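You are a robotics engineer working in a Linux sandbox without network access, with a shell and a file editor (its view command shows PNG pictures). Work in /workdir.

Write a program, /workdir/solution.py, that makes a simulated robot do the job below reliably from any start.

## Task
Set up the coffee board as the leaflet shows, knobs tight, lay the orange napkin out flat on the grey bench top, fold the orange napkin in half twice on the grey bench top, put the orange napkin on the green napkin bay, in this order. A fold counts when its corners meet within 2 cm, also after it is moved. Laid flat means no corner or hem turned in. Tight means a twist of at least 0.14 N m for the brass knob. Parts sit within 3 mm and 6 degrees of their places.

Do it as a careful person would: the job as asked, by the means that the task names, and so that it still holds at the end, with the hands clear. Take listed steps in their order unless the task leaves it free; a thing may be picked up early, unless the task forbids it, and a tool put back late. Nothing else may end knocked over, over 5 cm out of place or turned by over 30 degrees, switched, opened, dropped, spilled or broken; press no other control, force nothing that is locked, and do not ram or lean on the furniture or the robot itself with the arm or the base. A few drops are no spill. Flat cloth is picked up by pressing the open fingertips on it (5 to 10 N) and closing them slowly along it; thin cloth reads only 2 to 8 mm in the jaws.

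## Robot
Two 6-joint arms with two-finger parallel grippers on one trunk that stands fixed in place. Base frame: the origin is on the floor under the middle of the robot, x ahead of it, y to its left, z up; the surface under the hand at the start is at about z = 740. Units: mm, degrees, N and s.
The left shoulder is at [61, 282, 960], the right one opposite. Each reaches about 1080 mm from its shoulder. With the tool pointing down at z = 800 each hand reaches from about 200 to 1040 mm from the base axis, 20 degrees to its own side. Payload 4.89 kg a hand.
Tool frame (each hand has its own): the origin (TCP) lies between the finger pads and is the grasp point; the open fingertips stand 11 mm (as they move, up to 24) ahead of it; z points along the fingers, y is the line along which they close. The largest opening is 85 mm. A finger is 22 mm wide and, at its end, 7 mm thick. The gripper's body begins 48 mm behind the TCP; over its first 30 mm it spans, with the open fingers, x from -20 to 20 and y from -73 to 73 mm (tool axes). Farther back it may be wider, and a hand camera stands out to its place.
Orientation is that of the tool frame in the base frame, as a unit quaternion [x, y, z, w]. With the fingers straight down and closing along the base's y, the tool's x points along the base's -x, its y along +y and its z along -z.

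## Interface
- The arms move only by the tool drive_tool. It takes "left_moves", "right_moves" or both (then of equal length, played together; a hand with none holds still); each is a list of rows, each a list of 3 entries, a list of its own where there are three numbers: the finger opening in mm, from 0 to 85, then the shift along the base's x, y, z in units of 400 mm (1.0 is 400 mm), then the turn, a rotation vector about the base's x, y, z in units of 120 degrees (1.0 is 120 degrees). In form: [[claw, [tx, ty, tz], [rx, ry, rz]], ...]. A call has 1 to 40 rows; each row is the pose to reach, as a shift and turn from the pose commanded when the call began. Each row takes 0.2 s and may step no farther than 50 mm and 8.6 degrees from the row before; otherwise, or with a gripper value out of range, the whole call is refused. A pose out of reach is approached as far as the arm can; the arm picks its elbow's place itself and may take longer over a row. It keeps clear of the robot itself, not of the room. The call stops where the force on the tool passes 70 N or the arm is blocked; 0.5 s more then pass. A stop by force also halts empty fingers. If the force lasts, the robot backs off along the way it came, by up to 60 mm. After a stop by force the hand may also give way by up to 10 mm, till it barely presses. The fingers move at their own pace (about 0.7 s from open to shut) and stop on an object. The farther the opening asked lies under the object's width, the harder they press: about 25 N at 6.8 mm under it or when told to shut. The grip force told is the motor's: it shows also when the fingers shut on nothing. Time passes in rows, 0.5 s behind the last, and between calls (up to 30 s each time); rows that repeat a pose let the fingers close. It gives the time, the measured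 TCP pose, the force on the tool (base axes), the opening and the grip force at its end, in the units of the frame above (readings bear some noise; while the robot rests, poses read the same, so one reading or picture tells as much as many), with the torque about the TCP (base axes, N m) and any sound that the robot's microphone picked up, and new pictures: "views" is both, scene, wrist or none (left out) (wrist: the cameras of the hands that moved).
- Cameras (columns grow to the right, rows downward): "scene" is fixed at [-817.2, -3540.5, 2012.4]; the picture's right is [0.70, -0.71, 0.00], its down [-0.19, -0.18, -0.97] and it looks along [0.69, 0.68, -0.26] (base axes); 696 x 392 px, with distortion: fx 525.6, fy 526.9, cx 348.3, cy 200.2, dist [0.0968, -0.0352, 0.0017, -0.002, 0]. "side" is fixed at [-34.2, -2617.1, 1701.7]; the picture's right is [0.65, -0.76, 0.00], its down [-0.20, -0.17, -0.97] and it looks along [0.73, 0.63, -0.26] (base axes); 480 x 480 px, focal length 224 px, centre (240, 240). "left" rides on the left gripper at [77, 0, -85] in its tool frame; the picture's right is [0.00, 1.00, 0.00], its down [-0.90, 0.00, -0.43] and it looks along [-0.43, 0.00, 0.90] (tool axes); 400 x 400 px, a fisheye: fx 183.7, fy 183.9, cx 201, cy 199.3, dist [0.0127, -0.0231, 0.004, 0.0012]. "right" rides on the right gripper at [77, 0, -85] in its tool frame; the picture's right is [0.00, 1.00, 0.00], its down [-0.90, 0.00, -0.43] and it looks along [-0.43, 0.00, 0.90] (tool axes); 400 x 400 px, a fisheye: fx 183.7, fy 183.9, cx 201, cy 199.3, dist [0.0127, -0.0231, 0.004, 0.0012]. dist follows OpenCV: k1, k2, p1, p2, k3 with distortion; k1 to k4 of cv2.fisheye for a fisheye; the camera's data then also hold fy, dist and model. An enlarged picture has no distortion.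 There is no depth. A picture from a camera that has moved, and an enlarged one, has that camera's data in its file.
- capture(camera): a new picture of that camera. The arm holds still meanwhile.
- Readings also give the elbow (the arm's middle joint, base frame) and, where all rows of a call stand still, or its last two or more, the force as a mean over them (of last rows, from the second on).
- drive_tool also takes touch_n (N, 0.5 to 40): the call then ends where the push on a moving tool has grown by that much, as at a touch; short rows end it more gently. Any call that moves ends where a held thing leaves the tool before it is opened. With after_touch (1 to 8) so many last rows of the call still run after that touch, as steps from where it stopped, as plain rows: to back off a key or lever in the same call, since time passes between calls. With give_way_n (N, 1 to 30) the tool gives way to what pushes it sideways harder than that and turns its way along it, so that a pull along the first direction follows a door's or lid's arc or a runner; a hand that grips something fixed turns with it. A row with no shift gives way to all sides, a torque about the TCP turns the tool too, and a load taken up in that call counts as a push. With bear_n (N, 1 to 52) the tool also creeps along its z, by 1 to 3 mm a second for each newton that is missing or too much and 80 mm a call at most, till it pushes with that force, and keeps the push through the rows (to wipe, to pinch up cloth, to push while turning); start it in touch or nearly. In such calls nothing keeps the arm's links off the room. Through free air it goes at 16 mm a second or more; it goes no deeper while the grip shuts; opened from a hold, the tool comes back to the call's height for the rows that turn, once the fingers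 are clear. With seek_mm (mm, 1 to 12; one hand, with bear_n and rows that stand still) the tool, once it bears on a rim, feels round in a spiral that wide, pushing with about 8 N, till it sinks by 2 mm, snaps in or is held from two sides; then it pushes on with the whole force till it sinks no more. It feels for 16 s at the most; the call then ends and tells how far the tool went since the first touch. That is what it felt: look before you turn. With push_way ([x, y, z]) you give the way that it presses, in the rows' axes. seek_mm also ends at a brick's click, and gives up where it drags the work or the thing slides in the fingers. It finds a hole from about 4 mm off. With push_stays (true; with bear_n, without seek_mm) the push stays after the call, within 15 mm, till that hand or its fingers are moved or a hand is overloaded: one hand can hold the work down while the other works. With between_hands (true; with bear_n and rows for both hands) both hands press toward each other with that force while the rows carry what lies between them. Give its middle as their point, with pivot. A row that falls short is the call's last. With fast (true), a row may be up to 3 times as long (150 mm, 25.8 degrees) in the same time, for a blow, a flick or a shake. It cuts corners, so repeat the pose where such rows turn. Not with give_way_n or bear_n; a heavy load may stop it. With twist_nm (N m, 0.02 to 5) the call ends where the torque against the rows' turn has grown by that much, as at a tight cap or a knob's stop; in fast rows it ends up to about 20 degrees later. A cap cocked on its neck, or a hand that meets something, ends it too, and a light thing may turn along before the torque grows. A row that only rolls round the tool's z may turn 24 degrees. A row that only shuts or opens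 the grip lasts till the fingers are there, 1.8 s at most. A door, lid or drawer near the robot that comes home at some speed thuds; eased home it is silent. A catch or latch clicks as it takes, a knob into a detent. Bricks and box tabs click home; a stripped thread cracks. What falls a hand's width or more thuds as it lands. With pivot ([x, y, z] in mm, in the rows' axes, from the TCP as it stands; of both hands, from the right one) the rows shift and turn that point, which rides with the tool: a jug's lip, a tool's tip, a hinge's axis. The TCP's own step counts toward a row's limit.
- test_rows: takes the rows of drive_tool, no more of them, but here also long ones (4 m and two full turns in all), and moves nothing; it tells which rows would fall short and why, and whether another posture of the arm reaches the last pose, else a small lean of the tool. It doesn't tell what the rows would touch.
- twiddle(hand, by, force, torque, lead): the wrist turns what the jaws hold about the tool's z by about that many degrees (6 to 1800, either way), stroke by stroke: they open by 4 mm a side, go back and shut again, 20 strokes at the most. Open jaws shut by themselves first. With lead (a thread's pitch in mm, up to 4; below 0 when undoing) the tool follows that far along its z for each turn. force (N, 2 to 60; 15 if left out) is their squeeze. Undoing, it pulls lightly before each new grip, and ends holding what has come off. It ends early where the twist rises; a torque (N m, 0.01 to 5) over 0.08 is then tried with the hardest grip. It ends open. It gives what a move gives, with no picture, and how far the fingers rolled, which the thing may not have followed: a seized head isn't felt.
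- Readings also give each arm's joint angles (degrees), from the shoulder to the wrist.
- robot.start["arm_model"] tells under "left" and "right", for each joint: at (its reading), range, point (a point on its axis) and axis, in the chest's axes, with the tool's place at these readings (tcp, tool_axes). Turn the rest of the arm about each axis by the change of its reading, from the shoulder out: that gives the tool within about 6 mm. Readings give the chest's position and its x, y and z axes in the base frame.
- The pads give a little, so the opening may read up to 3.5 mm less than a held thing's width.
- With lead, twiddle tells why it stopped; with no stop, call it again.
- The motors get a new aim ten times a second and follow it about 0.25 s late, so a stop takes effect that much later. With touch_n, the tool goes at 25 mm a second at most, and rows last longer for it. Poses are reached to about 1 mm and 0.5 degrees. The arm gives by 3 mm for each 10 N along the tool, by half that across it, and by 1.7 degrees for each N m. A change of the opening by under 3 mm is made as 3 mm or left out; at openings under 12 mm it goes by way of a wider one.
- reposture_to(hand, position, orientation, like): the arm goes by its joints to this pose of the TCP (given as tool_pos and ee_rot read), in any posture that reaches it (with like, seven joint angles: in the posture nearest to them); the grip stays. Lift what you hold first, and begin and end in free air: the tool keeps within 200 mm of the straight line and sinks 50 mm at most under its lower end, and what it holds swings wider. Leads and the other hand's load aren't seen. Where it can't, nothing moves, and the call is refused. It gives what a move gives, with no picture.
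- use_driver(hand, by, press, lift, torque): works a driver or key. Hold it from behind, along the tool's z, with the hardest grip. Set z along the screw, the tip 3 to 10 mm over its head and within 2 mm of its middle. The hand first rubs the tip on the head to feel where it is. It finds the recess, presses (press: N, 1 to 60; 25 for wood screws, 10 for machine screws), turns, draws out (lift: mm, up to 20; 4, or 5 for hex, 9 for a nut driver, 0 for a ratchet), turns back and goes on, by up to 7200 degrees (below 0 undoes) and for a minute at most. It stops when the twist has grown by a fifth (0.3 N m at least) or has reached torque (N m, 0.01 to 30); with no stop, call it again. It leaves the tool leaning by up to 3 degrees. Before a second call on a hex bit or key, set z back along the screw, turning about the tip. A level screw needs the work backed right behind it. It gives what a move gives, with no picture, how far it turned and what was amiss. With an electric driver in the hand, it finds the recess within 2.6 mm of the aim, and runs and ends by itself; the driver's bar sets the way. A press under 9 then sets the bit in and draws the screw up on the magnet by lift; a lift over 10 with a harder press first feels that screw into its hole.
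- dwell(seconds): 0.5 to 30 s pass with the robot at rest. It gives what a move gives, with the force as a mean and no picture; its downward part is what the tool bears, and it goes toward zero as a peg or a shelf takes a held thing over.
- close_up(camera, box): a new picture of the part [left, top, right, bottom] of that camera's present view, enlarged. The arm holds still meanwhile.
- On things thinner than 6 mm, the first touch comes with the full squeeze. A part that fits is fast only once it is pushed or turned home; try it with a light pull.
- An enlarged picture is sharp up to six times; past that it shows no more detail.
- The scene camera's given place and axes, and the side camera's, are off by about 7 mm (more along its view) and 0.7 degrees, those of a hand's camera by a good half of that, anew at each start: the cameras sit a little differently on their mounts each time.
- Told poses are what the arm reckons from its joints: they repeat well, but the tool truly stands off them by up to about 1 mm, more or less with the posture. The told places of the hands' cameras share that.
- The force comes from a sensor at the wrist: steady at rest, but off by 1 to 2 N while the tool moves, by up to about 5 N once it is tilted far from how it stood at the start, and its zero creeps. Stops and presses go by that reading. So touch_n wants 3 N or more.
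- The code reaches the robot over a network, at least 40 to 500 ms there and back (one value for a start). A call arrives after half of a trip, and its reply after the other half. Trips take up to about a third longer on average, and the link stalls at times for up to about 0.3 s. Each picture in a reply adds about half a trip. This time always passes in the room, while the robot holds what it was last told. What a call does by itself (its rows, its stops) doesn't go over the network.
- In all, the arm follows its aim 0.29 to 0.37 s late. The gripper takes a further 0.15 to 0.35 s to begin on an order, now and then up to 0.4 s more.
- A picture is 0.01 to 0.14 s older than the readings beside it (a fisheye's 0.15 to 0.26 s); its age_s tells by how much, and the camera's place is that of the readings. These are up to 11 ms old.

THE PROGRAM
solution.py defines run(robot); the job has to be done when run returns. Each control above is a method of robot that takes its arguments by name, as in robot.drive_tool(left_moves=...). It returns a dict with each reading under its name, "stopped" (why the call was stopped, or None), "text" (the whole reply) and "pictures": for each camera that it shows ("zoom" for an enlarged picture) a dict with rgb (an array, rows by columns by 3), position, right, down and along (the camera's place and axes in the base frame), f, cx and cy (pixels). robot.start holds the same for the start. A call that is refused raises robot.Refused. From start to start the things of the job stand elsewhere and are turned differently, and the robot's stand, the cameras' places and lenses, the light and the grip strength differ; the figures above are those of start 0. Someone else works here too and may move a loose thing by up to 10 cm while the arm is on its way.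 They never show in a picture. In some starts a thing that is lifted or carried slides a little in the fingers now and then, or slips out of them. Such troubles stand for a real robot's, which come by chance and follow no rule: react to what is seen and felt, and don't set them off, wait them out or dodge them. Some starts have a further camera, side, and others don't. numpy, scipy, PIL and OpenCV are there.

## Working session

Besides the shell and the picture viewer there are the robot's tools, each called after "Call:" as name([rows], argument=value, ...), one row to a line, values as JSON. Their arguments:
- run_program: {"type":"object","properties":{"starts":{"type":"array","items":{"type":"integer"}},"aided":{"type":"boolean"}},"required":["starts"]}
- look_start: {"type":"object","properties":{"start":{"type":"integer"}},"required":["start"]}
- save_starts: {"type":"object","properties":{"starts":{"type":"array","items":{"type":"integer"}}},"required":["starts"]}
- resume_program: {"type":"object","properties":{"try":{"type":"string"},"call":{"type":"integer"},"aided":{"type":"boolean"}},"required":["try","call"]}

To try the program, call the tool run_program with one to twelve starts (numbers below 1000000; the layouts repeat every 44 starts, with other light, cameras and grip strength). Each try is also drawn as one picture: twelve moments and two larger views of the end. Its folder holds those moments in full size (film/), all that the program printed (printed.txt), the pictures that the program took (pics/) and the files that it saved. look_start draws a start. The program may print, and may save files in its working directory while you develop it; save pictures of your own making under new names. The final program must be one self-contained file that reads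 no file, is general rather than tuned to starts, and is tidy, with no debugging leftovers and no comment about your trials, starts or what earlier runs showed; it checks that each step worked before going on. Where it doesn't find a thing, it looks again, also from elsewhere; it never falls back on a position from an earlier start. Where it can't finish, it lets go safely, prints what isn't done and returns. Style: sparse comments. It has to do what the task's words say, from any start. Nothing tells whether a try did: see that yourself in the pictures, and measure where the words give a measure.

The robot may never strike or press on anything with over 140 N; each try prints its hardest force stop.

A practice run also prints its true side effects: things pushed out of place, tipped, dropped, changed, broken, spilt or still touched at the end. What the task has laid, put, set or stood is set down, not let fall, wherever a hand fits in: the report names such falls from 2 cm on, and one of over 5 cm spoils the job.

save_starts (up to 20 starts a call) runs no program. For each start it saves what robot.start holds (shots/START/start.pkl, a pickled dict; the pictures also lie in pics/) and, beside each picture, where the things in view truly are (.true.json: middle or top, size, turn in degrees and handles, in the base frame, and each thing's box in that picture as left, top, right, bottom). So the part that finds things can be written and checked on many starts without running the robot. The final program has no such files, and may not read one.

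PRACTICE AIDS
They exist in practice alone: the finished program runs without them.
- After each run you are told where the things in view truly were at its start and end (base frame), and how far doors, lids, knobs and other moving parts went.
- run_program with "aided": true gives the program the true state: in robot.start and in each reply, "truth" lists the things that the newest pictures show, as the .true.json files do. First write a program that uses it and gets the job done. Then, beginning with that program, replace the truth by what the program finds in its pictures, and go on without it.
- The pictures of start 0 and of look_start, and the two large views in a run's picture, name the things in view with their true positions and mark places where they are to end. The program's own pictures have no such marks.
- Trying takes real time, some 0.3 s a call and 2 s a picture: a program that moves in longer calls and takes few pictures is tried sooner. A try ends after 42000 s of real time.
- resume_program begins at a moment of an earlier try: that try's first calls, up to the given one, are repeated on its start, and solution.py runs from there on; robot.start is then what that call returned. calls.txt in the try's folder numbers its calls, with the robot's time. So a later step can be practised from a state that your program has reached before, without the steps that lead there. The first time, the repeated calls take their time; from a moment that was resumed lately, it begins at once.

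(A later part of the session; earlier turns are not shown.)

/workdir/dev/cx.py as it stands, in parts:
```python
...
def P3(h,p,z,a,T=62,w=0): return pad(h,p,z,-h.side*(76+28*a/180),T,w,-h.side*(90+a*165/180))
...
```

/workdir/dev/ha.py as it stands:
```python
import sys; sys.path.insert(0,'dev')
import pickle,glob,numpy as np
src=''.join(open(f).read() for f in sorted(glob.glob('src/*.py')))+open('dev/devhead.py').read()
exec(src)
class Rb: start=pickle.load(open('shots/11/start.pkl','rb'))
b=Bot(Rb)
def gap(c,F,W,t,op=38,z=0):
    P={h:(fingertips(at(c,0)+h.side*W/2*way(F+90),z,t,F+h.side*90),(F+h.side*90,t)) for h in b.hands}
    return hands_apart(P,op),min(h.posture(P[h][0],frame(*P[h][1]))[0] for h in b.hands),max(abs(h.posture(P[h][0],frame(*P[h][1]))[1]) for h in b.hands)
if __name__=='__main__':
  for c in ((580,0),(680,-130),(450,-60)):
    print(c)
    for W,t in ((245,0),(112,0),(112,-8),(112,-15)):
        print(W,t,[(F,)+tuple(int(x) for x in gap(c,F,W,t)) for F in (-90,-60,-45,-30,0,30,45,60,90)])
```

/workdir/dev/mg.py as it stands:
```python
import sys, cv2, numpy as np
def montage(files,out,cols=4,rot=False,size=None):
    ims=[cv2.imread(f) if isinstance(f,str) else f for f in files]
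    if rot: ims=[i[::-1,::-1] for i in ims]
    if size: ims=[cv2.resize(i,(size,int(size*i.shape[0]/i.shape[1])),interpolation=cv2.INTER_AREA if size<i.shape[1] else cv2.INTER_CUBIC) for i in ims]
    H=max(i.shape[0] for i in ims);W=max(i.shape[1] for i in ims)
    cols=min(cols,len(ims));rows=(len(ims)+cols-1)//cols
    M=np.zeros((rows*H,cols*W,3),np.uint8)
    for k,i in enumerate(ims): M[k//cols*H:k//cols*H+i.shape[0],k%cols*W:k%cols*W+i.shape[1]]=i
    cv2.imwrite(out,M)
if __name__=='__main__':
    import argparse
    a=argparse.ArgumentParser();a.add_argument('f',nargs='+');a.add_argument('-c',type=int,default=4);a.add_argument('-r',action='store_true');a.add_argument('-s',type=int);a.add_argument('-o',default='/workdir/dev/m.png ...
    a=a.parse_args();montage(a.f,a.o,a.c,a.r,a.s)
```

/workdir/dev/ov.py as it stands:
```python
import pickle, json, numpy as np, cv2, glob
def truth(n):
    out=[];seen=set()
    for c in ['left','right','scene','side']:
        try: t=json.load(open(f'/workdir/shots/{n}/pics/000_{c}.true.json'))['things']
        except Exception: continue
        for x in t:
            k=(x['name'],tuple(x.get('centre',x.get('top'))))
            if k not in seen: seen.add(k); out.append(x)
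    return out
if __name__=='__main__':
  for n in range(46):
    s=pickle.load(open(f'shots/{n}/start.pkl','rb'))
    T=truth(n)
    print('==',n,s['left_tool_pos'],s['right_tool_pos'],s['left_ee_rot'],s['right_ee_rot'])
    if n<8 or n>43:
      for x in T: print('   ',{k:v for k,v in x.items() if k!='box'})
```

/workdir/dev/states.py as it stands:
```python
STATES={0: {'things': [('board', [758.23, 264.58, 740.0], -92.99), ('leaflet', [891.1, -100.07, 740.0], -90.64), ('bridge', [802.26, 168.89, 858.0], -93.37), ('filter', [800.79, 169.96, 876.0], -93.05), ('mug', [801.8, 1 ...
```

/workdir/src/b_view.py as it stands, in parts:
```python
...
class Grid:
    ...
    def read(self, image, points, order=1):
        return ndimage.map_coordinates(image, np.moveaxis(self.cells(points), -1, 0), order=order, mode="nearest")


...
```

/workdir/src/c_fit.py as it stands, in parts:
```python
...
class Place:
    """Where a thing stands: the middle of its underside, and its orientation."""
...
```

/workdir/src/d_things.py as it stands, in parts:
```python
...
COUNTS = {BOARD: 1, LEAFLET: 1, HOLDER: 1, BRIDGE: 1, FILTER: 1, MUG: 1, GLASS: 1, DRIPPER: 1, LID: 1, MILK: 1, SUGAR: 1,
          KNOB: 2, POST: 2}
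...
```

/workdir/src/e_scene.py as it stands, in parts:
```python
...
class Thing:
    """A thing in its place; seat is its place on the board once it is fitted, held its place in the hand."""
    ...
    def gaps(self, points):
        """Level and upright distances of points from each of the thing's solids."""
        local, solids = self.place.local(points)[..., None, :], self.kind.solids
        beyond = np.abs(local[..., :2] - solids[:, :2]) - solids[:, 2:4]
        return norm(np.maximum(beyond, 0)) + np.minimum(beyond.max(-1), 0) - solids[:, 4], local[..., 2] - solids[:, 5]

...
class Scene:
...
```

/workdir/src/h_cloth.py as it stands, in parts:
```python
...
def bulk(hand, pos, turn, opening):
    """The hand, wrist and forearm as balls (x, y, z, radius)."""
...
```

```bash
cd /workdir && cat dev/naps.py | head -40; cat dev/lib.py | head -40; ls runs/017_start0 | head -20; ls runs/017_start0 | grep scan; for f in c2 c3; do echo "#### $f"; cat dev/$f.py; done | cut -c1-240
```

```text
import sys; sys.path.insert(0,'/workdir/dev')
from ov import truth
from cam import *
from mg import montage
import pickle
tiles=[]
for n in range(0,24):
    s=pickle.load(open(f'shots/{n}/start.pkl','rb')); c=s['pictures']['right']
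    t=[t for t in truth(n) if 'napkin' in t['name'] and 'own_corners' in t][0]
    u,v=np.meshgrid(np.arange(320)-160,np.arange(320)-160)
    P=np.stack([t['centre'][0]-v,t['centre'][1]-u,np.full(u.shape,750)],-1)
    m=proj(c,P).astype(np.float32); im=cv2.remap(c['rgb'],m[...,0],m[...,1],cv2.INTER_CUBIC)[:,:,::-1].copy()
    for i,p in enumerate(t['own_corners']):
        q=onz(c,proj(c,p),750); q=(int(160-(q[1]-t['centre'][1])),int(160-(q[0]-t['centre'][0])))
        cv2.circle(im,q,3,(255,0,0),-1); cv2.putText(im,f'{i}:{int(p[2]-740)}',q,0,.4,(255,0,0))
    cv2.putText(im,str(n),(2,14),0,.5,(0,0,255)); tiles.append(im)
montage(tiles,'/workdir/dev/m.png',6,size=280)
for n in range(0,46,5):
    s=pickle.load(open(f'shots/{n}/start.pkl','rb'))
    print(n,[(k,p['f'],p['rgb'].shape[:2],p.get('model')) for k,p in s['pictures'].items() if k in('left','right')],s['pictures']['scene']['position'])
import sys,glob,pickle,json,os
exec(''.join(open(f).read() for f in sorted(glob.glob('/workdir/src/*.py'))))
def trace(*a): pass
def keep(*a): pass
def versus(*a): return ''
def log(*a): print(*a)
np.set_printoptions(precision=2,suppress=True,linewidth=200)
class FH:
    def __init__(s,name): s.name=name; s.white=None; s.mount=np.zeros(6); s.side=1 if name=='left' else -1
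def views(d,pat='*'):
    H={n:FH(n) for n in('left','right')}; out=[]
    for f in sorted(glob.glob(f'{d}/v[0-9][0-9][0-9]_{pat}.pkl')):
        r=pickle.load(open(f,'rb')); h=H[r['hand']]; h.pos,h.rot,h.width=r['tool'][0],Rot.from_quat(r['tool'][1]),r['tool'][2]
        if 'mount' in r:
            h=FH(r['hand']); h.pos,h.rot,h.width=r['tool'][0],Rot.from_quat(r['tool'][1]),r['tool'][2]; h.mount=r['mount']; h.white=r['white']
        v=View(r['data'],h); v.call=r.get('call'); v.tag=r['tag']; v.file=f; v.extra=r.get('extra'); out.append(v)
    return out
def bgr(v,s=1):
    im=np.clip(v.rgb,0,255).astype(np.uint8)[:,:,::-1].copy()
    return cv2.resize(im,None,fx=s,fy=s,interpolation=cv2.INTER_CUBIC) if s!=1 else im
sys.path.insert(0,'/workdir/dev')
from mg import montage
def show(ims,cols=4,out='/workdir/dev/m.png',rot=False,size=None): montage(ims,out,cols,rot,size)
def draw(v,items,s=2,text=None):
    im=bgr(v,s)
    for model,place in items:
        pairs=place.world(outline(model,place,v)); 
        if not len(pairs): continue
        px=v.project(pairs[:,0]); _,_,w,near=match(v,pairs,0.6)
        for p,ok in zip(px,(w>.3)&near):
            cv2.circle(im,tuple(np.round(((p+.5)*s-.5)*8).astype(int)),int(9+2*s),(0,255,0) if ok else (255,0,255),-1,cv2.LINE_AA,3)
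    if text: cv2.putText(im,text,(3,18),0,.55,(255,255,255),3); cv2.putText(im,text,(3,18),0,.55,(0,0,0),1)
    return im
def measure(build,g0,items,slack,reaches=(1.5,1,.7,.5,.5),mount=False,gs=2.0):
    """joint fit of shape parameters; items: list of [place, views]"""
    keys=list(g0); g=np.array([g0[k] for k in keys],float); free=np.flatnonzero(slack)
    for reach in reaches:
        hands=list({id(v.hand):v.hand for _,vs in items for v in vs}.values()) if mount else []
        n=len(g)+len(items)*len(free)+6*len(hands)
        H=np.zeros((n,n)); b=np.zeros(n); rows=[]
calls.txt
film
film.png
log.txt
pics
printed.txt
solution.py
state.pkl
things.pkl
trace.txt
v001_scan.pkl
v002_board.pkl
v003_leaflet.pkl
v004_cal.pkl
v005_cal.pkl
v006_cal.pkl
v007_cal.pkl
v008_cal.pkl
v009_cal.pkl
v010_scan.pkl
v001_scan.pkl
v010_scan.pkl
v021_scan.pkl
v028_scan.pkl
v034_scan.pkl
#### c2
def nap(b,tag=''):
    t=true(b,'orange napkin')[0]; C=np.array(t['own_corners']); log(tag,'t',b.now['time'],C.astype(int).tolist(),'open',t['lies_open'],'top',t['top_z'],{k:v for k,v in t.items() if k not in('name','centre','corners','top_z','own_corners','l
SH=[0]
def shot(b,h,c,tag,reach=170,z=1010):
    o=h.other
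    b.drive({h:h.plan([(at(h.pos,max(h.pos[2],860)),None,85),(at(c,z)+[60,0,0],(0,0))]),o:o.plan([(at(o.pos,max(o.pos[2],860)),),([620,c[1]+o.side*330,980],(0,0))])})
    v=close_up(h,ring(at(c,740),reach)); g=Grid.around(c,200,1.0)
    im=v.sample(v.project(g.points(741)))[::-1,::-1,::-1].astype(np.uint8).copy()
    picture(h); C=nap(b,tag)
    for i,p in enumerate(C):
        q=400-g.cells(v.lift(v.project(p),741))[::-1]; q=tuple(int(x) for x in q); cv2.circle(im,q,2,(255,0,0),-1); cv2.putText(im,f'{i}:{int(p[2]-740)}',q,0,.4,(255,0,0))
    cv2.putText(im,tag,(2,14),0,.5,(0,0,255)); SH[0]+=1; cv2.imwrite(f's{SH[0]:02d}.png',im); return C
def pinch(b,jobs,op=36,f=7):
    b.drive({h:h.plan([(at(h.pos,max(h.pos[2],850)),None,op),(at(p,850),(y,0)),(at(p,775),),(at(p,766),)]) for h,(p,y) in jobs.items()})
    ws=[op,op,op]+list(np.arange(op-7,0,-7.0))+[0,0]
    b.call('drive_tool',**{h.name+'_moves':[[float(w),[0,0,0],[0,0,0]] for w in ws] for h in jobs},bear_n=f)
    for h in jobs: h.claw=0
    log('pinch',[(h.name,h.width,h.pos[2]) for h in jobs])
def release(b,hs,op=30):
    b.drive({h:h.plan([(None,None,op),(None,),(h.pos+[0,0,30],),(h.pos+[0,0,90],)]) for h in hs})
def run(robot):
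    b=Bot(robot); L,R=b.hands
    C=nap(b); mid=C.mean(0)
    shot(b,R,mid,'start')
    R.go((at(C[1],860)+[50,0,0],)); close_up(R,ring(C[1],25)); close_up(R,ring((C[0]+C[1])/2,60)); 
    d=unit(at(C[2]-C[1],0)); p=C[1]+d*15
    pinch(b,{R:(p,wrap(heading(d),180))})
    yc=mid[1]-40
    R.go((at(p,790),),(at(p,800)+[-10,-130,0],),step=30,views='wrist'); C=nap(b,'r')
    d=unit(at(C[3]-C[0],0)); p=C[0]+d*15
    pinch(b,{L:(p,wrap(heading(d),180))})
    X=true(b,'grey bench top')[0]['top'][0]-355
    W=105
    def both(pts,yaw=(0,0),step=40,**k):
        b.together([([x,yc+W,z],(yaw[0],0)) for x,z in pts],[([x,yc-W,z],(yaw[1],0)) for x,z in pts],step=step,**k)
    L.go((at(p,800),))
    b.together([(at(L.pos,1020),)],[(at(R.pos,1020),)])
    both([(X-30,1020)],yaw=(45,-45),views='both'); nap(b,'hang')
    both([(X-30,850),(X+10,800),(X+200,790),(X+255,770)],yaw=(45,-45),step=30,views='both'); nap(b,'laid')
    release(b,[L,R]); c=np.array([X+140,yc,740])
    C=shot(b,R,c,'flat')
    # fold far edge to near
    o=np.argsort(-C[:,0]); far=C[o[:2]]; near=C[o[2:]]; far=far[np.argsort(-far[:,1])]; near=near[np.argsort(-near[:,1])]
    c=C.mean(0); ins=18
    pf=far+unit(c-far)*ins; pn=near+unit(c-near)*ins
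    pinch(b,{L:(pf[0],45),R:(pf[1],-45)})
    def arc(a,z,H,n=8): return [(at(a+(z-a)*(1-np.cos(t))/2,770+H*np.sin(t)),) for t in np.linspace(0,np.pi,n+1)[1:]]
    b.together(arc(pf[0],pn[0],85),arc(pf[1],pn[1],85),step=30,views='both'); nap(b,'folded')
    release(b,[L,R]); C=shot(b,R,c,'fold1')
    ax=unit(at(near[0]-near[1],0)); dn=unit(at(far[0]-near[0],0))
    a=near[1]+dn*58+ax*16; z=near[0]+dn*58-ax*16
    pinch(b,{R:(a,0)})
    R.go(*arc(a,z,85),step=30,views='both'); nap(b,'folded2')
    release(b,[R]); C=shot(b,R,near[0]+dn*58-ax*58,'fold2')
    p=C.mean(0)+unit(dn-ax)*25
    pinch(b,{L:(p,-45)},op=50)
    L.go((at(p,960),),step=30,views='both'); nap(b,'up')
    bay=np.array(true(b,'green napkin bay')[0]['top'])
    R.go(([620,-300,1000],))
    L.go((at(p,1000),),(at(bay+[40,-40,0],1000),),(at(bay+[40,-40,0],900),),(at(bay,820),),(at(bay+[-42,42,0],782),),step=40,views='both'); nap(b,'inbay')
    release(b,[L]); shot(b,L,bay,'bay')
#### c3
def run(robot):
    b=Bot(robot); L,R=b.hands
    rng=np.random.default_rng(int(L.pos[0]*10))
    X,yc,c,C=prefix(b)
    for it in range(5):
        far,near=ends(C)
        if norm(near[0]-near[1])<200: log('lost'); return
        var=rng.integers(4); ins=rng.choice([14,20,27]); op=rng.choice([22,34,46]); mode=rng.choice(['hover','high','press'])
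        e=unit(at(near[0]-near[1],0)); n=np.array([e[1],-e[0],0]); y0=heading(n)
        P=[near[0]-e*ins+n*ins,near[1]+e*ins+n*ins]
        yaws={0:(-45,45),1:(-90,90),2:(0,0),3:(45,-45)}[var]
        tag=f'v{var} i{ins} o{op} {mode}'
        log(tag)
        ok=pinch(b,{L:(P[0],y0+yaws[0]),R:(P[1],y0+yaws[1])},op=float(op))
        if ok: ok=lay(b,X,yc,135-ins-3,yaws,zend=785 if mode=='high' else 770); nap(b,'  laid')
        release(b,[L,R],op=float(op),mode=mode if ok else 'hover')
        C=shot(b,R,c,tag+('' if ok else ' FAIL'))
```

```bash
cd /workdir && python3 dev/naps.py >/dev/null 2>&1; for r in 020 021 022 023 024 025; do echo "## $r"; cut -c1-200 runs/${r}_start*/log.txt | head -40; done
```

```text
## 020
init t 964 [[672, 48, 1], [658, -9, 1], [432, -57, 1], [542, -39, 27]] sides [59, 231, 114, 159] open 0.27 top 56
  pinch ('tan', 3, 20) right 0.0 0.0 corner 1 in tool [-4.7  4.8 18.4]
  pinch ('rad', 8, 24) right 0.0 0.0 corner 1 in tool [ 0.6 13.3 19.9]
  pinch ('rad', 14, 30) right 2.3 2.3 corner 1 in tool [-4.  10.7  0.2]
r t 1001 [[670, -98, 1], [642, -157, 24], [471, -56, 1], [546, -118, 22]] sides [69, 200, 100, 127] open 0.26 top 49
  pinch ('tan', 3, 20) left 0.0 0.0 corner 0 in tool [ -6.2 -23.4  52.6]
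  pinch ('rad', 8, 24) left 24.1 0.0 corner 0 in tool [-10.7 -22.3  47.2]
  pinch ('rad', 14, 30) left 29.2 0.0 corner 0 in tool [-36.4 -61.9  49.1]
 taut t 1031 [[428, -56, 70], [453, -108, 297], [466, -129, 96], [385, -129, -8]] sides [234, 203, 132, 115] open 0.15 top 310
   290.4 [-0.1  0.  -0.9] [0.5 0.4 0.6] 0.0 2.3 None
 laid 0.0 2.3 t 1036 [[520, -67, 6], [749, -121, 1], [618, -124, 1], [447, -179, 1]] sides [235, 131, 180, 134] open 0.5 top 34
it0 t 1044 [[519, -67, 6], [764, -115, 1], [617, -124, 1], [447, -179, 1]] sides [250, 147, 179, 133] open 0.51 top 34
lost
## 021
init t 963 [[672,48,1],[658,-9,1],[432,-57,1],[542,-39,27]] sides 59 231 114 159 open 0.27 top 56
  pinch (27, 6, 44, 0, 7) gap 33 left 3.6 [-7. 13.  3.] right 0.0 [-10. -10.  11.]
tight -4.07
## 022
init t 963 [[672,48,1],[658,-9,1],[432,-57,1],[542,-39,27]] sides 59 231 114 159 open 0.27 top 56
  pinch (20, 8, 50, 0, 7) gap 47 left 1.6 [ 1. 27.  8.] right 0.0 [-16.   1.  10.]
  pinch (20, 8, 50, 20, 7) gap 30 right 0.0 [-25. -34.  11.]
  pinch (20, 8, 50, 40, 7) gap 53 right 0.4 [-15. -18.  10.]
  pinch (20, 8, 50, 60, 7) gap 35 right 0.0 [-18.  -9.   4.]
  pinch (20, 8, 50, 80, 7) gap 21 right 2.0 [-12.  -9.  10.]
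  taut 195 216 -2.1 2.9 1.6 1.6 corner dist [102, 18] stopped in row 7 (ri
it0 t 1085 [[631,177,1],[694,70,1],[765,-105,1],[661,-92,1]] sides 124 189 105 271 open 0.42 top 28
  pinch (22, 6, 32, 0, 7) gap 82 left 0.0 [13.  5. 10.] right 1.6 [  1. -15.   9.]
  pinch (27, 14, 40, 0, 7) gap 61 left 2.0 [14.  9. 10.]
  taut 203 204 -2.7 3.1 2.0 2.0 corner dist [19, 16] stopped in row 3 (le
it1 t 1145 [[717,135,2],[540,121,1],[545,-138,1],[720,-115,4]] sides 178 259 177 250 open 0.75 top 19
  pinch (30, 10, 54, 0, 7) gap 55 left 2.0 [ 9. 16. 10.] right 6.8 [ 20. -11.   0.]
  taut 195 198 0.5 0.6 2.0 4.8 corner dist [20, 214] stopped in row 3 (ri
it2 t 1191 [[565,195,6],[732,136,1],[549,101,13],[546,99,2]] sides 177 187 12 98 open 0.36 top 26
tight -11.68
## 023
start t 1126 [[451,120,290],[500,116,91],[520,-135,95],[466,-106,291]] sides 205 252 205 226 open 0.21 top 313
 at (465, 300) F 0.1 1.4 Fx 0.3 -0.3 t 1129 [[451,119,291],[498,115,91],[511,-136,96],[464,-103,290]] sides 205 251 202 222 open 0.21 top 313
stepwise at (465, 270) F 0.6 0.8 Fx 0.3 -0.9 t 1132 [[451,117,261],[500,113,63],[511,-137,67],[464,-102,261]] sides 204 250 203 219 open 0.21 top 283
stepwise at (495, 235) F -0.2 1.4 Fx -0.2 0.0 t 1134 [[481,116,223],[548,115,27],[560,-137,33],[495,-103,225]] sides 207 252 206 219 open 0.24 top 247
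stepwise at (555, 175) F 0.5 0.3 Fx -0.1 -0.1 t 1136 [[541,117,165],[547,98,1],[556,-136,1],[555,-102,166]] sides 165 234 168 219 open 0.24 top 188
stepwise at (615, 115) F 0.3 0.5 Fx 0.0 -0.8 t 1139 [[601,115,103],[549,98,1],[554,-138,1],[615,-102,105]] sides 116 236 126 217 open 0.42 top 128
stepwise at (675, 55) F 0.1 1.3 Fx 0.0 0.1 t 1141 [[661,114,42],[549,98,1],[554,-139,1],[675,-103,46]] sides 120 237 134 217 open 0.59 top 69
stepwise at (710, 20) F 0.3 1.3 Fx -0.1 0.4 t 1144 [[696,113,7],[555,98,1],[553,-140,1],[710,-101,10]] sides 142 238 162 214 open 0.67 top 33
stepwise at (730, 3) F -0.5 1.4 Fx -0.3 -0.9 t 1146 [[714,119,1],[564,97,1],[564,-146,1],[729,-105,3]] sides 152 243 170 225 open 0.69 top 18
up at (465, 300) F 0.3 0.7 Fx 0.1 0.2 t 1151 [[450,115,288],[524,113,96],[527,-135,96],[464,-103,290]] sides 206 248 206 218 open 0.22 top 313
fast at (730, 3) F 0.4 0.5 Fx 0.2 0.2 t 1155 [[716,120,1],[564,105,1],[560,-138,1],[730,-104,3]] sides 153 243 173 224 open 0.71 top 18
up at (465, 300) F 0.2 1.4 Fx 0.4 -0.2 t 1160 [[450,115,288],[520,117,94],[531,-133,98],[465,-102,290]] sides 206 250 205 218 open 0.22 top 313
slow at (730, 3) F -0.2 1.1 Fx -0.2 -0.2 t 1167 [[715,119,1],[562,106,1],[559,-139,1],[729,-105,2]] sides 154 245 173 224 open 0.72 top 17
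up at (465, 300) F 0.2 0.3 Fx 0.2 0.3 t 1173 [[450,114,288],[523,116,95],[526,-133,97],[465,-102,290]] sides 206 249 205 217 open 0.22 top 313
arc at (730, 3) F -0.3 1.8 Fx -0.1 0.3 t 1178 [[716,121,3],[596,107,1],[595,-138,1],[729,-105,3]] sides 121 245 138 226 open 0.64 top 23
## 024
start t 1126 [[451,120,290],[500,116,91],[520,-135,95],[466,-106,291]] sides 205 252 205 226 open 0.21 top 313
 at (705, 250) F -0.2 0.9 Fx 0.2 0.0 t 1130 [[691,119,241],[715,114,40],[726,-136,47],[704,-103,240]] sides 202 250 197 222 open 0.19 top 263
 at (475, 3) F 0.2 0.8 Fx 0.4 0.5 t 1136 [[461,121,1],[708,107,19],[698,-144,12],[474,-105,1]] sides 248 251 228 226 open 0.85 top 19
flat t 1149 [[463,139,1],[708,107,19],[699,-143,12],[469,-119,1]] sides 248 250 232 258 open 0.89 top 21
## 025
start t 1150 [[463,139,1],[708,107,19],[699,-143,12],[469,-119,1]] sides 248 250 232 258 open 0.89 top 21
  pinch dt 7.0 [1.6, 2.9] [1.6, 2.3] [[0.6, 1.6, 6.7], [-0.1, -0.9, 6.7]] [[-0.2, 0.5, -0.5], [-0.5, 1.1, -0.6]] None
    (27, 10, 40, 1.0, 0) corner rel [-18.  25.   4.] [-6. 12. -3.] W 156
  hang 0.0 0.8 t 1172 [[478,119,55],[504,112,259],[492,-81,258],[457,-112,65]] sides 206 193 199 232 open 0.24 top 273
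it0 t 1189 [[528,156,2],[754,124,6],[759,-93,6],[510,-109,1]] sides 228 217 250 266 open 0.75 top 33
  pinch dt 6.5 [2.0, 2.0] [2.0, 2.0] [[0.4, 2.4, 6.9], [-0.5, -2.1, 6.9]] [[0.5, 0.2, -0.6], [-0.2, 0.9, -0.5]] None
    (27, 4, 40, 1.0, 0) corner rel [-10.   8. -10.] [-2. 10. -8.] W 171
  hang 0.7 1.5 t 1209 [[711,108,255],[747,134,59],[771,-119,37],[719,-85,251]] sides 201 255 223 193 open 0.24 top 274
it1 t 1225 [[460,125,1],[692,136,9],[708,-125,16],[469,-109,1]] sides 232 262 240 234 open 0.81 top 18
  pinch dt 6.5 [1.6, 2.0] [1.6, 2.0] [[0.4, 2.6, 7.9], [0.8, 0.5, 7.2]] [[0.0, 0.4, -0.8], [0.5, 1.4, 0.2]] None
    (20, 10, 30, 1.0, 0) corner rel [-8.  6. -9.] [-8. 11. -1.] W 191
  hang 0.4 1.4 t 1246 [[432,123,57],[442,111,249],[443,-98,259],[411,-119,67]] sides 193 209 196 243 open 0.19 top 272
it2 t 1262 [[499,91,1],[746,121,1],[744,-113,10],[511,-128,1]] sides 249 234 234 219 open 0.79 top 23
  pinch dt 7.0 [1.6, 7.5] [1.6, 6.8] [[-0.2, 15.7, 7.5], [0.1, -12.7, 5.6]] [[0.4, 15.4, -1.4], [0.3, -12.9, -0.1]] None
    (27, 14, 50, 1.0, 0) corner rel [-14.  -3. -10.] [-11.   2.   2.] W 123
  hang 15.1 -13.8 t 1283 [[744,63,221],[806,152,61],[786,-89,37],[758,-55,264]] sides 193 243 231 126 open 0.2 top 288
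it3 t 1294 [[479,76,1],[694,140,4],[700,-114,14],[451,-67,0]] sides 224 254 254 146 open 0.75 top 22
  pinch dt 6.4 [2.9, 2.0] [2.9, 2.0] [[-0.5, 2.5, 7.5], [0.5, -1.1, 7.5]] [[0.5, 0.4, -0.8], [0.0, 0.6, -0.2]] None
    (27, 0, 40, 1.0, 0) corner rel [ 10.  31. -10.] [-9. 18.  2.] W 131
  hang 0.5 0.6 t 1313 [[410,101,61],[428,103,263],[444,-74,252],[424,-78,33]] sides 203 178 220 182 open 0.16 top 272
it4 t 1330 [[513,110,1],[728,125,2],[733,-100,8],[474,-87,1]] sides 216 225 259 201 open 0.78 top 20
  pinch dt 5.6 [0.0, 2.0] [0.0, 2.0] [[0.7, 2.7, 6.5], [-0.4, 0.0, 7.4]] [[0.2, 0.3, -0.4], [-0.2, 1.4, 0.4]] None
    (15, 8, 24, 1.0, 0) corner rel [ -6.   4. -11.] [-2.  6. -9.] W 146
miss t 1351 [[510,87,1],[725,131,3],[731,-112,10],[477,-86,1]] sides 219 243 255 176 open 0.78 top 16
  pinch dt 6.1 [2.0, 2.0] [2.0, 2.0] [[11.1, 61.4, 5.6], [-11.1, -57.3, 7.5]] [[0.6, 0.7, 2.8], [0.5, -0.3, 2.7]] None
    (27, 12, 44, 1.0, 0) corner rel [-15.   6.  -1.] [-6. -0.  0.] W 108
  hang 17.6 -16.2 t 1363 [[711,88,218],[788,98,56],[823,-51,43],[765,-50,261]] sides 180 154 226 154 open 0.18 top 281
it5 t 1379 [[501,54,1],[731,124,1],[759,-61,13],[499,-57,1]] sides 240 187 260 111 open 0.65 top 41
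  pinch dt 5.8 [0.0, 1.2] [0.0, 1.2] [[-2.8, 22.9, 6.8], [2.7, -23.3, 6.9]] [[-4.7, 27.3, 1.4], [5.1, -25.9, -2.7]] None
    (27, 10, 30, 1.0, 0) corner rel [ -8.  16. -12.] [-11.  10.  -8.] W 121
miss t 1400 [[501,54,1],[733,107,0],[764,-44,5],[503,-57,1]] sides 238 154 261 111 open 0.61 top 39
```

View /workdir/dev/m.png

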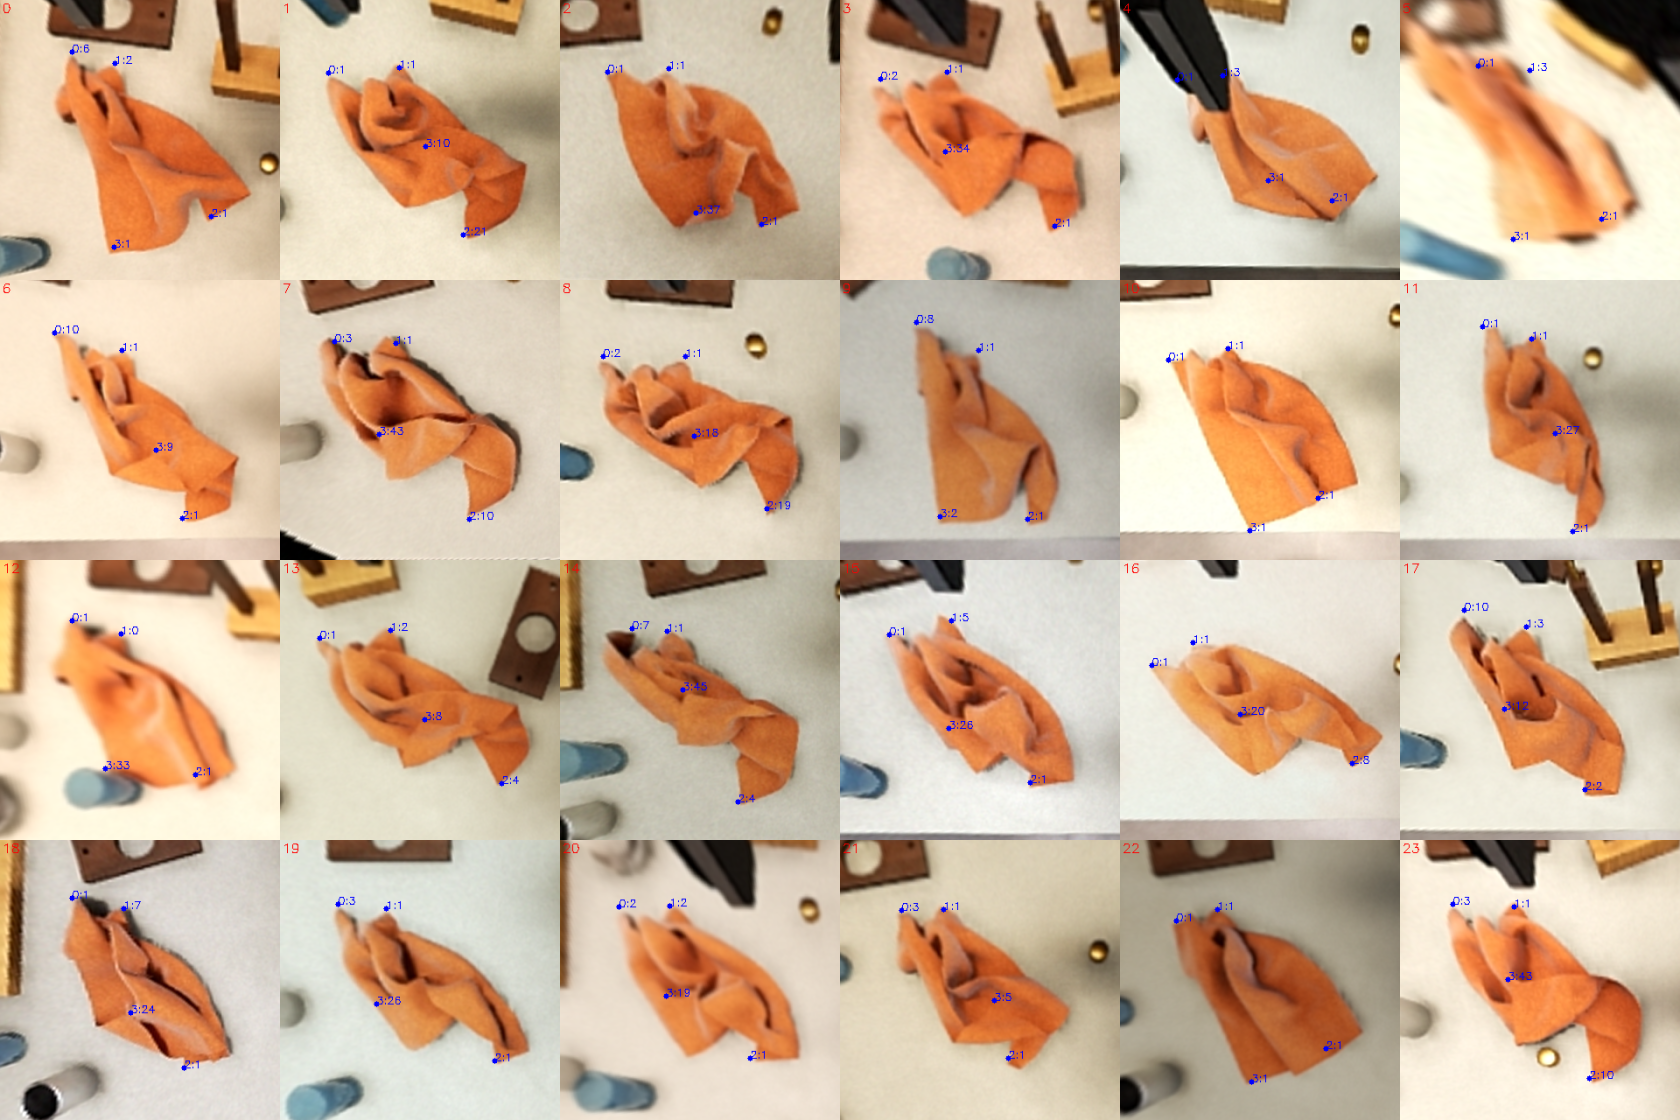

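```bash
cd /workdir && cut -c1-200 runs/051_start11/log.txt; python3 dev/mg.py runs/051_start11/s[0-9]*.png -c 5 -s 330; tail -n +1 dev/c4.py dev/c5.py | cut -c1-250 | head -60
```

```text
edge t 1258 [[668,42,15],[666,35,1],[405,47,-5],[407,35,3]] sides 16 261 15 261 open 0.49 top 15
  under None [(np.float64(1.0), array([-0.3,  0.7, -0.8])), (np.float64(1.0), array([ 1.4,  1.3, -2.6]))]
under t 1273 [[668,43,13],[666,35,1],[405,47,-7],[407,35,2]] sides 15 261 15 261 open 0.49 top 14
risen t 1275 [[668,43,13],[666,35,1],[403,46,16],[407,32,13]] sides 15 264 15 261 open 0.49 top 25
  scoop None [(2.0, array([-0.5, -0.9,  5.1]), [[-0.0, 6.0, -19.0], [0.0, 4.0, -33.0]]), (2.0, array([1.6, 4.1, 2.6]), [[-53.0, 23.0, 80.0], [-63.0, 30.0, 86.0]])]
top t 1283 [[623,32,12],[622,25,1],[445,47,142],[447,37,132]] sides 13 227 14 213 open 0.35 top 148
half t 1289 [[624,31,12],[622,25,1],[580,47,97],[576,38,86]] sides 13 107 15 88 open 0.26 top 99
near t 1294 [[623,32,12],[622,25,1],[624,32,44],[615,23,35]] sides 13 44 16 26 open 0.25 top 44
placed t 1298 [[625,31,2],[622,26,1],[626,33,33],[617,24,24]] sides 6 33 16 24 open 0.26 top 33
free t 1302 [[626,32,2],[623,28,1],[631,35,23],[625,27,12]] sides 5 24 15 11 open 0.26 top 23
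fold2 t 1321 [[626,32,2],[623,28,1],[631,35,23],[625,27,12]] sides 5 24 15 11 open 0.26 top 23
fold2 spread 24 mean [626.  30. 750.] [[0,2,-8],[-3,-2,-8],[5,4,14],[-1,-4,2]] 0.26
==> dev/c4.py <==
def kshot(b,h,c,tag):
    v=close_up(h,ring(at(c,740),215)); g=Grid.around(c,230,1.15)
    im=v.sample(v.project(g.points(741)))[::-1,::-1,::-1].astype(np.uint8).copy()
    if not true(b,'orange napkin'): picture(h)
    C=nap(b,tag)
    for i,p in enumerate(C):
        q=400-g.cells(v.lift(v.project(p),741))[::-1]; q=tuple(int(x) for x in q); cv2.circle(im,q,2,(255,0,0),-1); cv2.putText(im,f'{i}:{int(p[2]-740)}',q,0,.5,(255,0,0))
    cv2.putText(im,tag,(2,18),0,.65,(0,0,0),2); SH[0]+=1; cv2.imwrite(f's{SH[0]:02d}.png',im); return C
def run(robot):
    b=Bot(robot); L,R=b.hands
    X=true(b,'grey bench top')[0]['top'][0]-355; y0=true(b,'coffee board')[0]['centre'][1]-260
    C=nap(b,'init'); park=[600,y0+300,950]; L.go((park,))
    for k in range(3):
        d=unit(at(C[3]-C[0],0))+unit(at(C[2]-C[0],0)); d=unit(d); p=C[0]+d*(22+5*k)
        if pinch(b,{R:(p,wrap(heading(d)+60,180)-60)},op=36): break
        picture(R); C=nap(b,'retry')
    flip=abs(wrap(R.turn[0]-heading(d)))>90; log('flip',flip,R.turn)
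    xk=X+120
    R.go((at(R.pos,1000),))
    for psi in (-90,-30,30,90):
        r=R.go(([xk,y0-150,1050],),([xk,y0,1150],(psi,0)),([xk,y0-10,1120],),([xk,y0-330,830],),([xk,y0-430,795],))
        if r['stopped']: log(r['stopped']); return
        c=np.array([xk,y0-230,740]); L.go((at(c,1010)+[50,60,0],(0,0)))
        kshot(b,L,c,f'psi {wrap(psi+180*flip):.0f}')
        L.go((park,))

==> dev/c5.py <==
def run(robot):
    b=resumed(robot); L,R=b.hands
    C=nap(b,'init'); c=C.mean(0); far,near=ends(C)
    press(L,near[0]+unit(c-near[0])*70,0); log('press',L.pos,L.force)
    log(wipe(R,c+(far[1]-c)*.3,c+(far[1]-c)*1.15,-45,3)); log(L.force)
    C=shot(b,c,'wipe1'); c=C.mean(0); far,near=ends(C)
    press(R,near[1]+unit(c-near[1])*70,0)
    log(wipe(L,c+(far[0]-c)*.3,c+(far[0]-c)*1.15,45,3))
    C=shot(b,c,'wipe2'); c=C.mean(0); far,near=ends(C)
    # pinch study at the near right corner, watched by the left hand
    for tag,op,ins,ang in (('rad',30,28,0),('tan',30,28,90),('edge',30,14,0)):
        d=unit(at(c-near[1],0)); p=near[1]+d*ins; y=wrap(heading(d)+90+ang+70,180)-70
        goto(b,{L:[(at(L.pos,860),),(at(p,830)+[0,190,0],(-90,45),85),(at(p,790)+[0,170,0],)]})
        w=pinch(b,{R:(p,y)},op); peek(L,at(p,750),tag); R.go((R.pos+40*UP,),step=15); peek(L,at(p,780),f'{tag} w{w[0]} {R.width}',45); nap(b,f' lifted {tag} {w} {R.width} {R.pos-[0,0,740]}')
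        R.go((at(p,768),),step=15); R.go((None,None,op),(None,),(None,),(at(p,820),),step=20); peek(L,at(p,745),tag+' rel',50); nap(b,' released')
        press(L,c+[0,30,0],0); wipe(R,near[1]+d*70,near[1]-d*20,y,3)
        C=shot(b,c,tag+' wiped'); c=C.mean(0); far,near=ends(C)
```

View /workdir/dev/m.png

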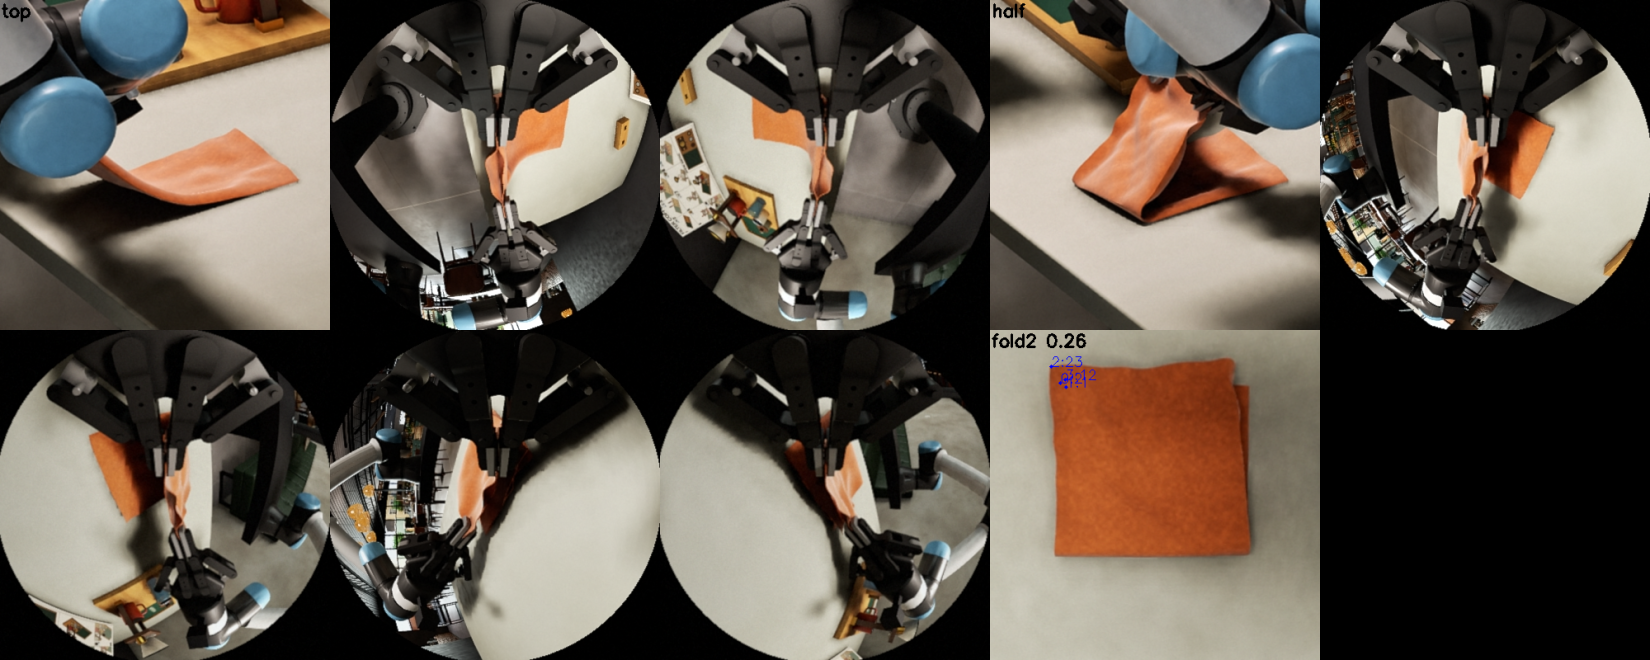

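```bash
cd /workdir && cat > dev/k1.py <<'E'
exec(open('dev/ha.py').read().split("def gap(")[0]); exec(open('dev/states.py').read()); exec(open('dev/cx.py').read())
sc=Scene(b); K={k.name:k for k in COUNTS}; sc.things=[Thing(K[n],Place(p,y)) for n,p,y in STATES[11]['things']]
L,R=b.hands
print(L.length,L.link,L.offset,L.span)
m=b.now['arm_model']['left']; print(np.array(m['point']),np.array(m['axis']),m['tcp'])
def clr(h,pos,turn,w):
    B=bulk(h,pos,turn,w); out=[]
    for t in sc.things:
        l,u=t.gaps(B[:,:3]); g=np.hypot(np.maximum(l,0),np.maximum(u,0)).min(1)-B[:,3]; out.append((int(g.min()),t.kind.name,int(g.argmin())))
    return sorted(out)[:2]
for x,y,z,a in ((578,5,82,140),(625,5,17,180),(625,55,27,180),(625,55,157,180),(625,-50,17,180),(625,0,27,180)):
    p,t,w=P3(L,np.array([x,y]),z,a); print(x,y,z,a,clr(L,p,t,w),bulk(L,p,t,w)[8:,:3].round().tolist())
E
python3 dev/k1.py; grep -n "filter\|dripper" runs/051_start11/printed.txt | head; tail -22 runs/051_start11/trace.txt | cut -c1-230
```

```text
242.05304999999996 99.96625999999999 134.01885000000001 816.9479666307275
[[ 60.  420.    0. ]
 [106.9 290.2   0. ]
 [106.9 290.2   0. ]
 [146.3 443.7 415.5]
 [491.3 568.4 277.4]
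 [534.5 449.  277.4]
 [628.5 482.9 177.3]] [[ 0.000e+00  0.000e+00 -1.000e+00]
 [-3.398e-01  9.405e-01  0.000e+00]
 [ 0.000e+00  0.000e+00  0.000e+00]
 [-3.398e-01  9.405e-01  0.000e+00]
 [ 3.398e-01 -9.405e-01  0.000e+00]
 [ 9.405e-01  3.398e-01 -4.000e-04]
 [ 5.000e-04  0.000e+00  1.000e+00]] [628.4, 482.9, 35.3]
578 5 82 140 [(59, 'filter', 8), (60, 'dripper', 8)] [[610.0, 238.0, 947.0], [566.0, 309.0, 952.0], [522.0, 380.0, 957.0], [444.0, 387.0, 1034.0], [365.0, 394.0, 1110.0]]
625 5 17 180 [(-27, 'bridge', 8), (-5, 'knob', 8)] [[682.0, 234.0, 882.0], [640.0, 304.0, 897.0], [598.0, 375.0, 911.0], [517.0, 382.0, 986.0], [437.0, 388.0, 1060.0]]
625 55 27 180 [(-28, 'filter', 8), (-27, 'dripper', 8)] [[682.0, 284.0, 892.0], [637.0, 351.0, 913.0], [591.0, 418.0, 933.0], [509.0, 418.0, 1007.0], [428.0, 419.0, 1080.0]]
625 55 157 180 [(43, 'filter', 8), (45, 'dripper', 8)] [[682.0, 284.0, 1022.0], [637.0, 351.0, 1043.0], [591.0, 418.0, 1063.0], [499.0, 418.0, 1123.0], [407.0, 419.0, 1183.0]]
625 -50 17 180 [(9, 'bridge', 8), (17, 'glass', 9)] [[682.0, 179.0, 882.0], [644.0, 253.0, 889.0], [607.0, 327.0, 896.0], [527.0, 341.0, 971.0], [448.0, 354.0, 1046.0]]
625 0 27 180 [(-20, 'bridge', 8), (-4, 'knob', 8)] [[682.0, 229.0, 892.0], [640.0, 300.0, 906.0], [598.0, 371.0, 920.0], [517.0, 378.0, 994.0], [436.0, 386.0, 1068.0]]
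4 t=1275.8 rt=12 drive_tool {} left [408.2, 15.3, 779.1] w=72.4 F=[-0.4, 0.0, -1.0] right [408.5, -60.7, 779.4] w=72.0 F=[1.7, 1.9, -2.3]  ['hardest press of base, trunk or arm so far: 32 N', 'stops so far: 1']
5 t=1279.9 rt=30 drive_tool {} left [403.2, 38.3, 755.2] w=2.0 F=[-0.5, -0.9, 5.1] right [403.3, -84.6, 754.9] w=2.0 F=[1.6, 4.1, 2.6]  ['hardest press of base, trunk or arm so far: 32 N', 'stops so far: 1']
6 t=1283.8 rt=59 drive_tool {} left [444.7, 39.1, 879.4] w=2.0 F=[-1.0, -6.4, -1.0] right [443.9, -84.8, 880.1] w=2.0 F=[1.2, 7.8, -2.9]  ['hardest press of base, trunk or arm so far: 32 N', 'stops so far: 1']
7 t=1283.8 rt=63 capture {'camera': 'scene'}  ['taken']
8 t=1283.8 rt=69 close_up {'camera': 'scene', 'box': [74, 225, 157, 272]}  
9 t=1283.8 rt=75 capture {'camera': 'left'} left [444.7, 39.1, 879.4] w=2.0 F=[-1.0, -6.4, -1.0]  ['taken']
10 t=1283.8 rt=83 capture {'camera': 'right'} right [443.9, -84.8, 880.1] w=2.0 F=[1.2, 7.8, -2.9]  ['taken']
11 t=1289.9 rt=106 drive_tool {} left [580.0, 39.1, 833.5] w=2.0 F=[-0.6, -6.6, -0.6] right [580.1, -85.4, 833.7] w=2.0 F=[0.5, 8.7, -2.7]  ['hardest press of base, trunk or arm so far: 32 N', 'stops so far: 1']
12 t=1289.9 rt=110 close_up {'camera': 'scene', 'box': [74, 225, 157, 272]}  
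13 t=1289.9 rt=117 capture {'camera': 'left'} left [580.0, 39.1, 833.5] w=2.0 F=[-0.6, -6.6, -0.6]  ['taken']
14 t=1289.9 rt=123 capture {'camera': 'right'} right [580.1, -85.4, 833.7] w=2.0 F=[0.5, 8.7, -2.7]  ['taken']
15 t=1294.7 rt=141 drive_tool {} left [622.2, 25.1, 779.4] w=2.0 F=[-0.4, -7.2, -0.4] right [621.6, -99.2, 779.8] w=2.0 F=[1.0, 9.5, -2.0]  ['hardest press of base, trunk or arm so far: 32 N', 'stops so far: 1']
16 t=1294.7 rt=144 capture {'camera': 'left'} left [622.2, 25.1, 779.4] w=2.0 F=[-0.4, -7.2, -0.4]  ['taken']
17 t=1294.7 rt=151 capture {'camera': 'right'} right [621.6, -99.2, 779.8] w=2.0 F=[1.0, 9.5, -2.0]  ['taken']
18 t=1298.0 rt=167 drive_tool {} left [624.5, 25.8, 768.6] w=2.0 F=[-0.4, -7.6, -0.2] right [625.0, -98.2, 768.9] w=2.0 F=[1.0, 9.9, -2.5]  ['hardest press of base, trunk or arm so far: 32 N', 'stops so far: 1']
19 t=1300.1 rt=182 drive_tool {} left [624.3, 23.7, 777.3] w=17.9 F=[0.1, -0.7, -1.1] right [624.3, -97.8, 776.0] w=17.9 F=[0.7, 2.5, -2.5]  ['hardest press of base, trunk or arm so far: 32 N', 'stops so far: 1']
20 t=1302.4 rt=195 drive_tool {} left [623.3, 71.1, 786.8] w=17.9 F=[-0.1, -1.0, -0.7] right [623.6, -144.1, 786.9] w=17.9 F=[0.5, 2.9, -2.2]  ['hardest press of base, trunk or arm so far: 32 N', 'stops so far: 1']
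21 t=1311.5 rt=206 drive_tool {} left [623.9, 71.1, 967.1] w=17.9 F=[0.2, 0.9, -0.6] right [623.8, -144.3, 967.7] w=17.9 F=[-0.5, 0.7, -0.3]  ['hardest press of base, trunk or arm so far: 32 N', 'stops so far: 1']
22 t=1314.0 rt=209 drive_tool {} left [623.2, 71.1, 976.8] w=17.9 F=[0.2, 0.6, -0.7] right [623.7, -144.8, 977.2] w=17.9 F=[-0.2, 1.2, 0.1]  ['hardest press of base, trunk or arm so far: 32 N', 'stops so far: 1']
23 t=1318.6 rt=213 drive_tool {} left [430.3, 650.2, 1010.2] w=85.2 F=[0.2, 0.2, -0.4]  ['hardest press of base, trunk or arm so far: 32 N', 'stops so far: 1']
24 t=1321.0 rt=215 drive_tool {} right [580.1, -36.3, 1060.3] w=84.8 F=[-0.3, 1.1, -0.1]  ['hardest press of base, trunk or arm so far: 32 N', 'stops so far: 1']
25 t=1321.0 rt=216 close_up {'camera': 'right', 'box': [143, 80, 254, 191]}  
```

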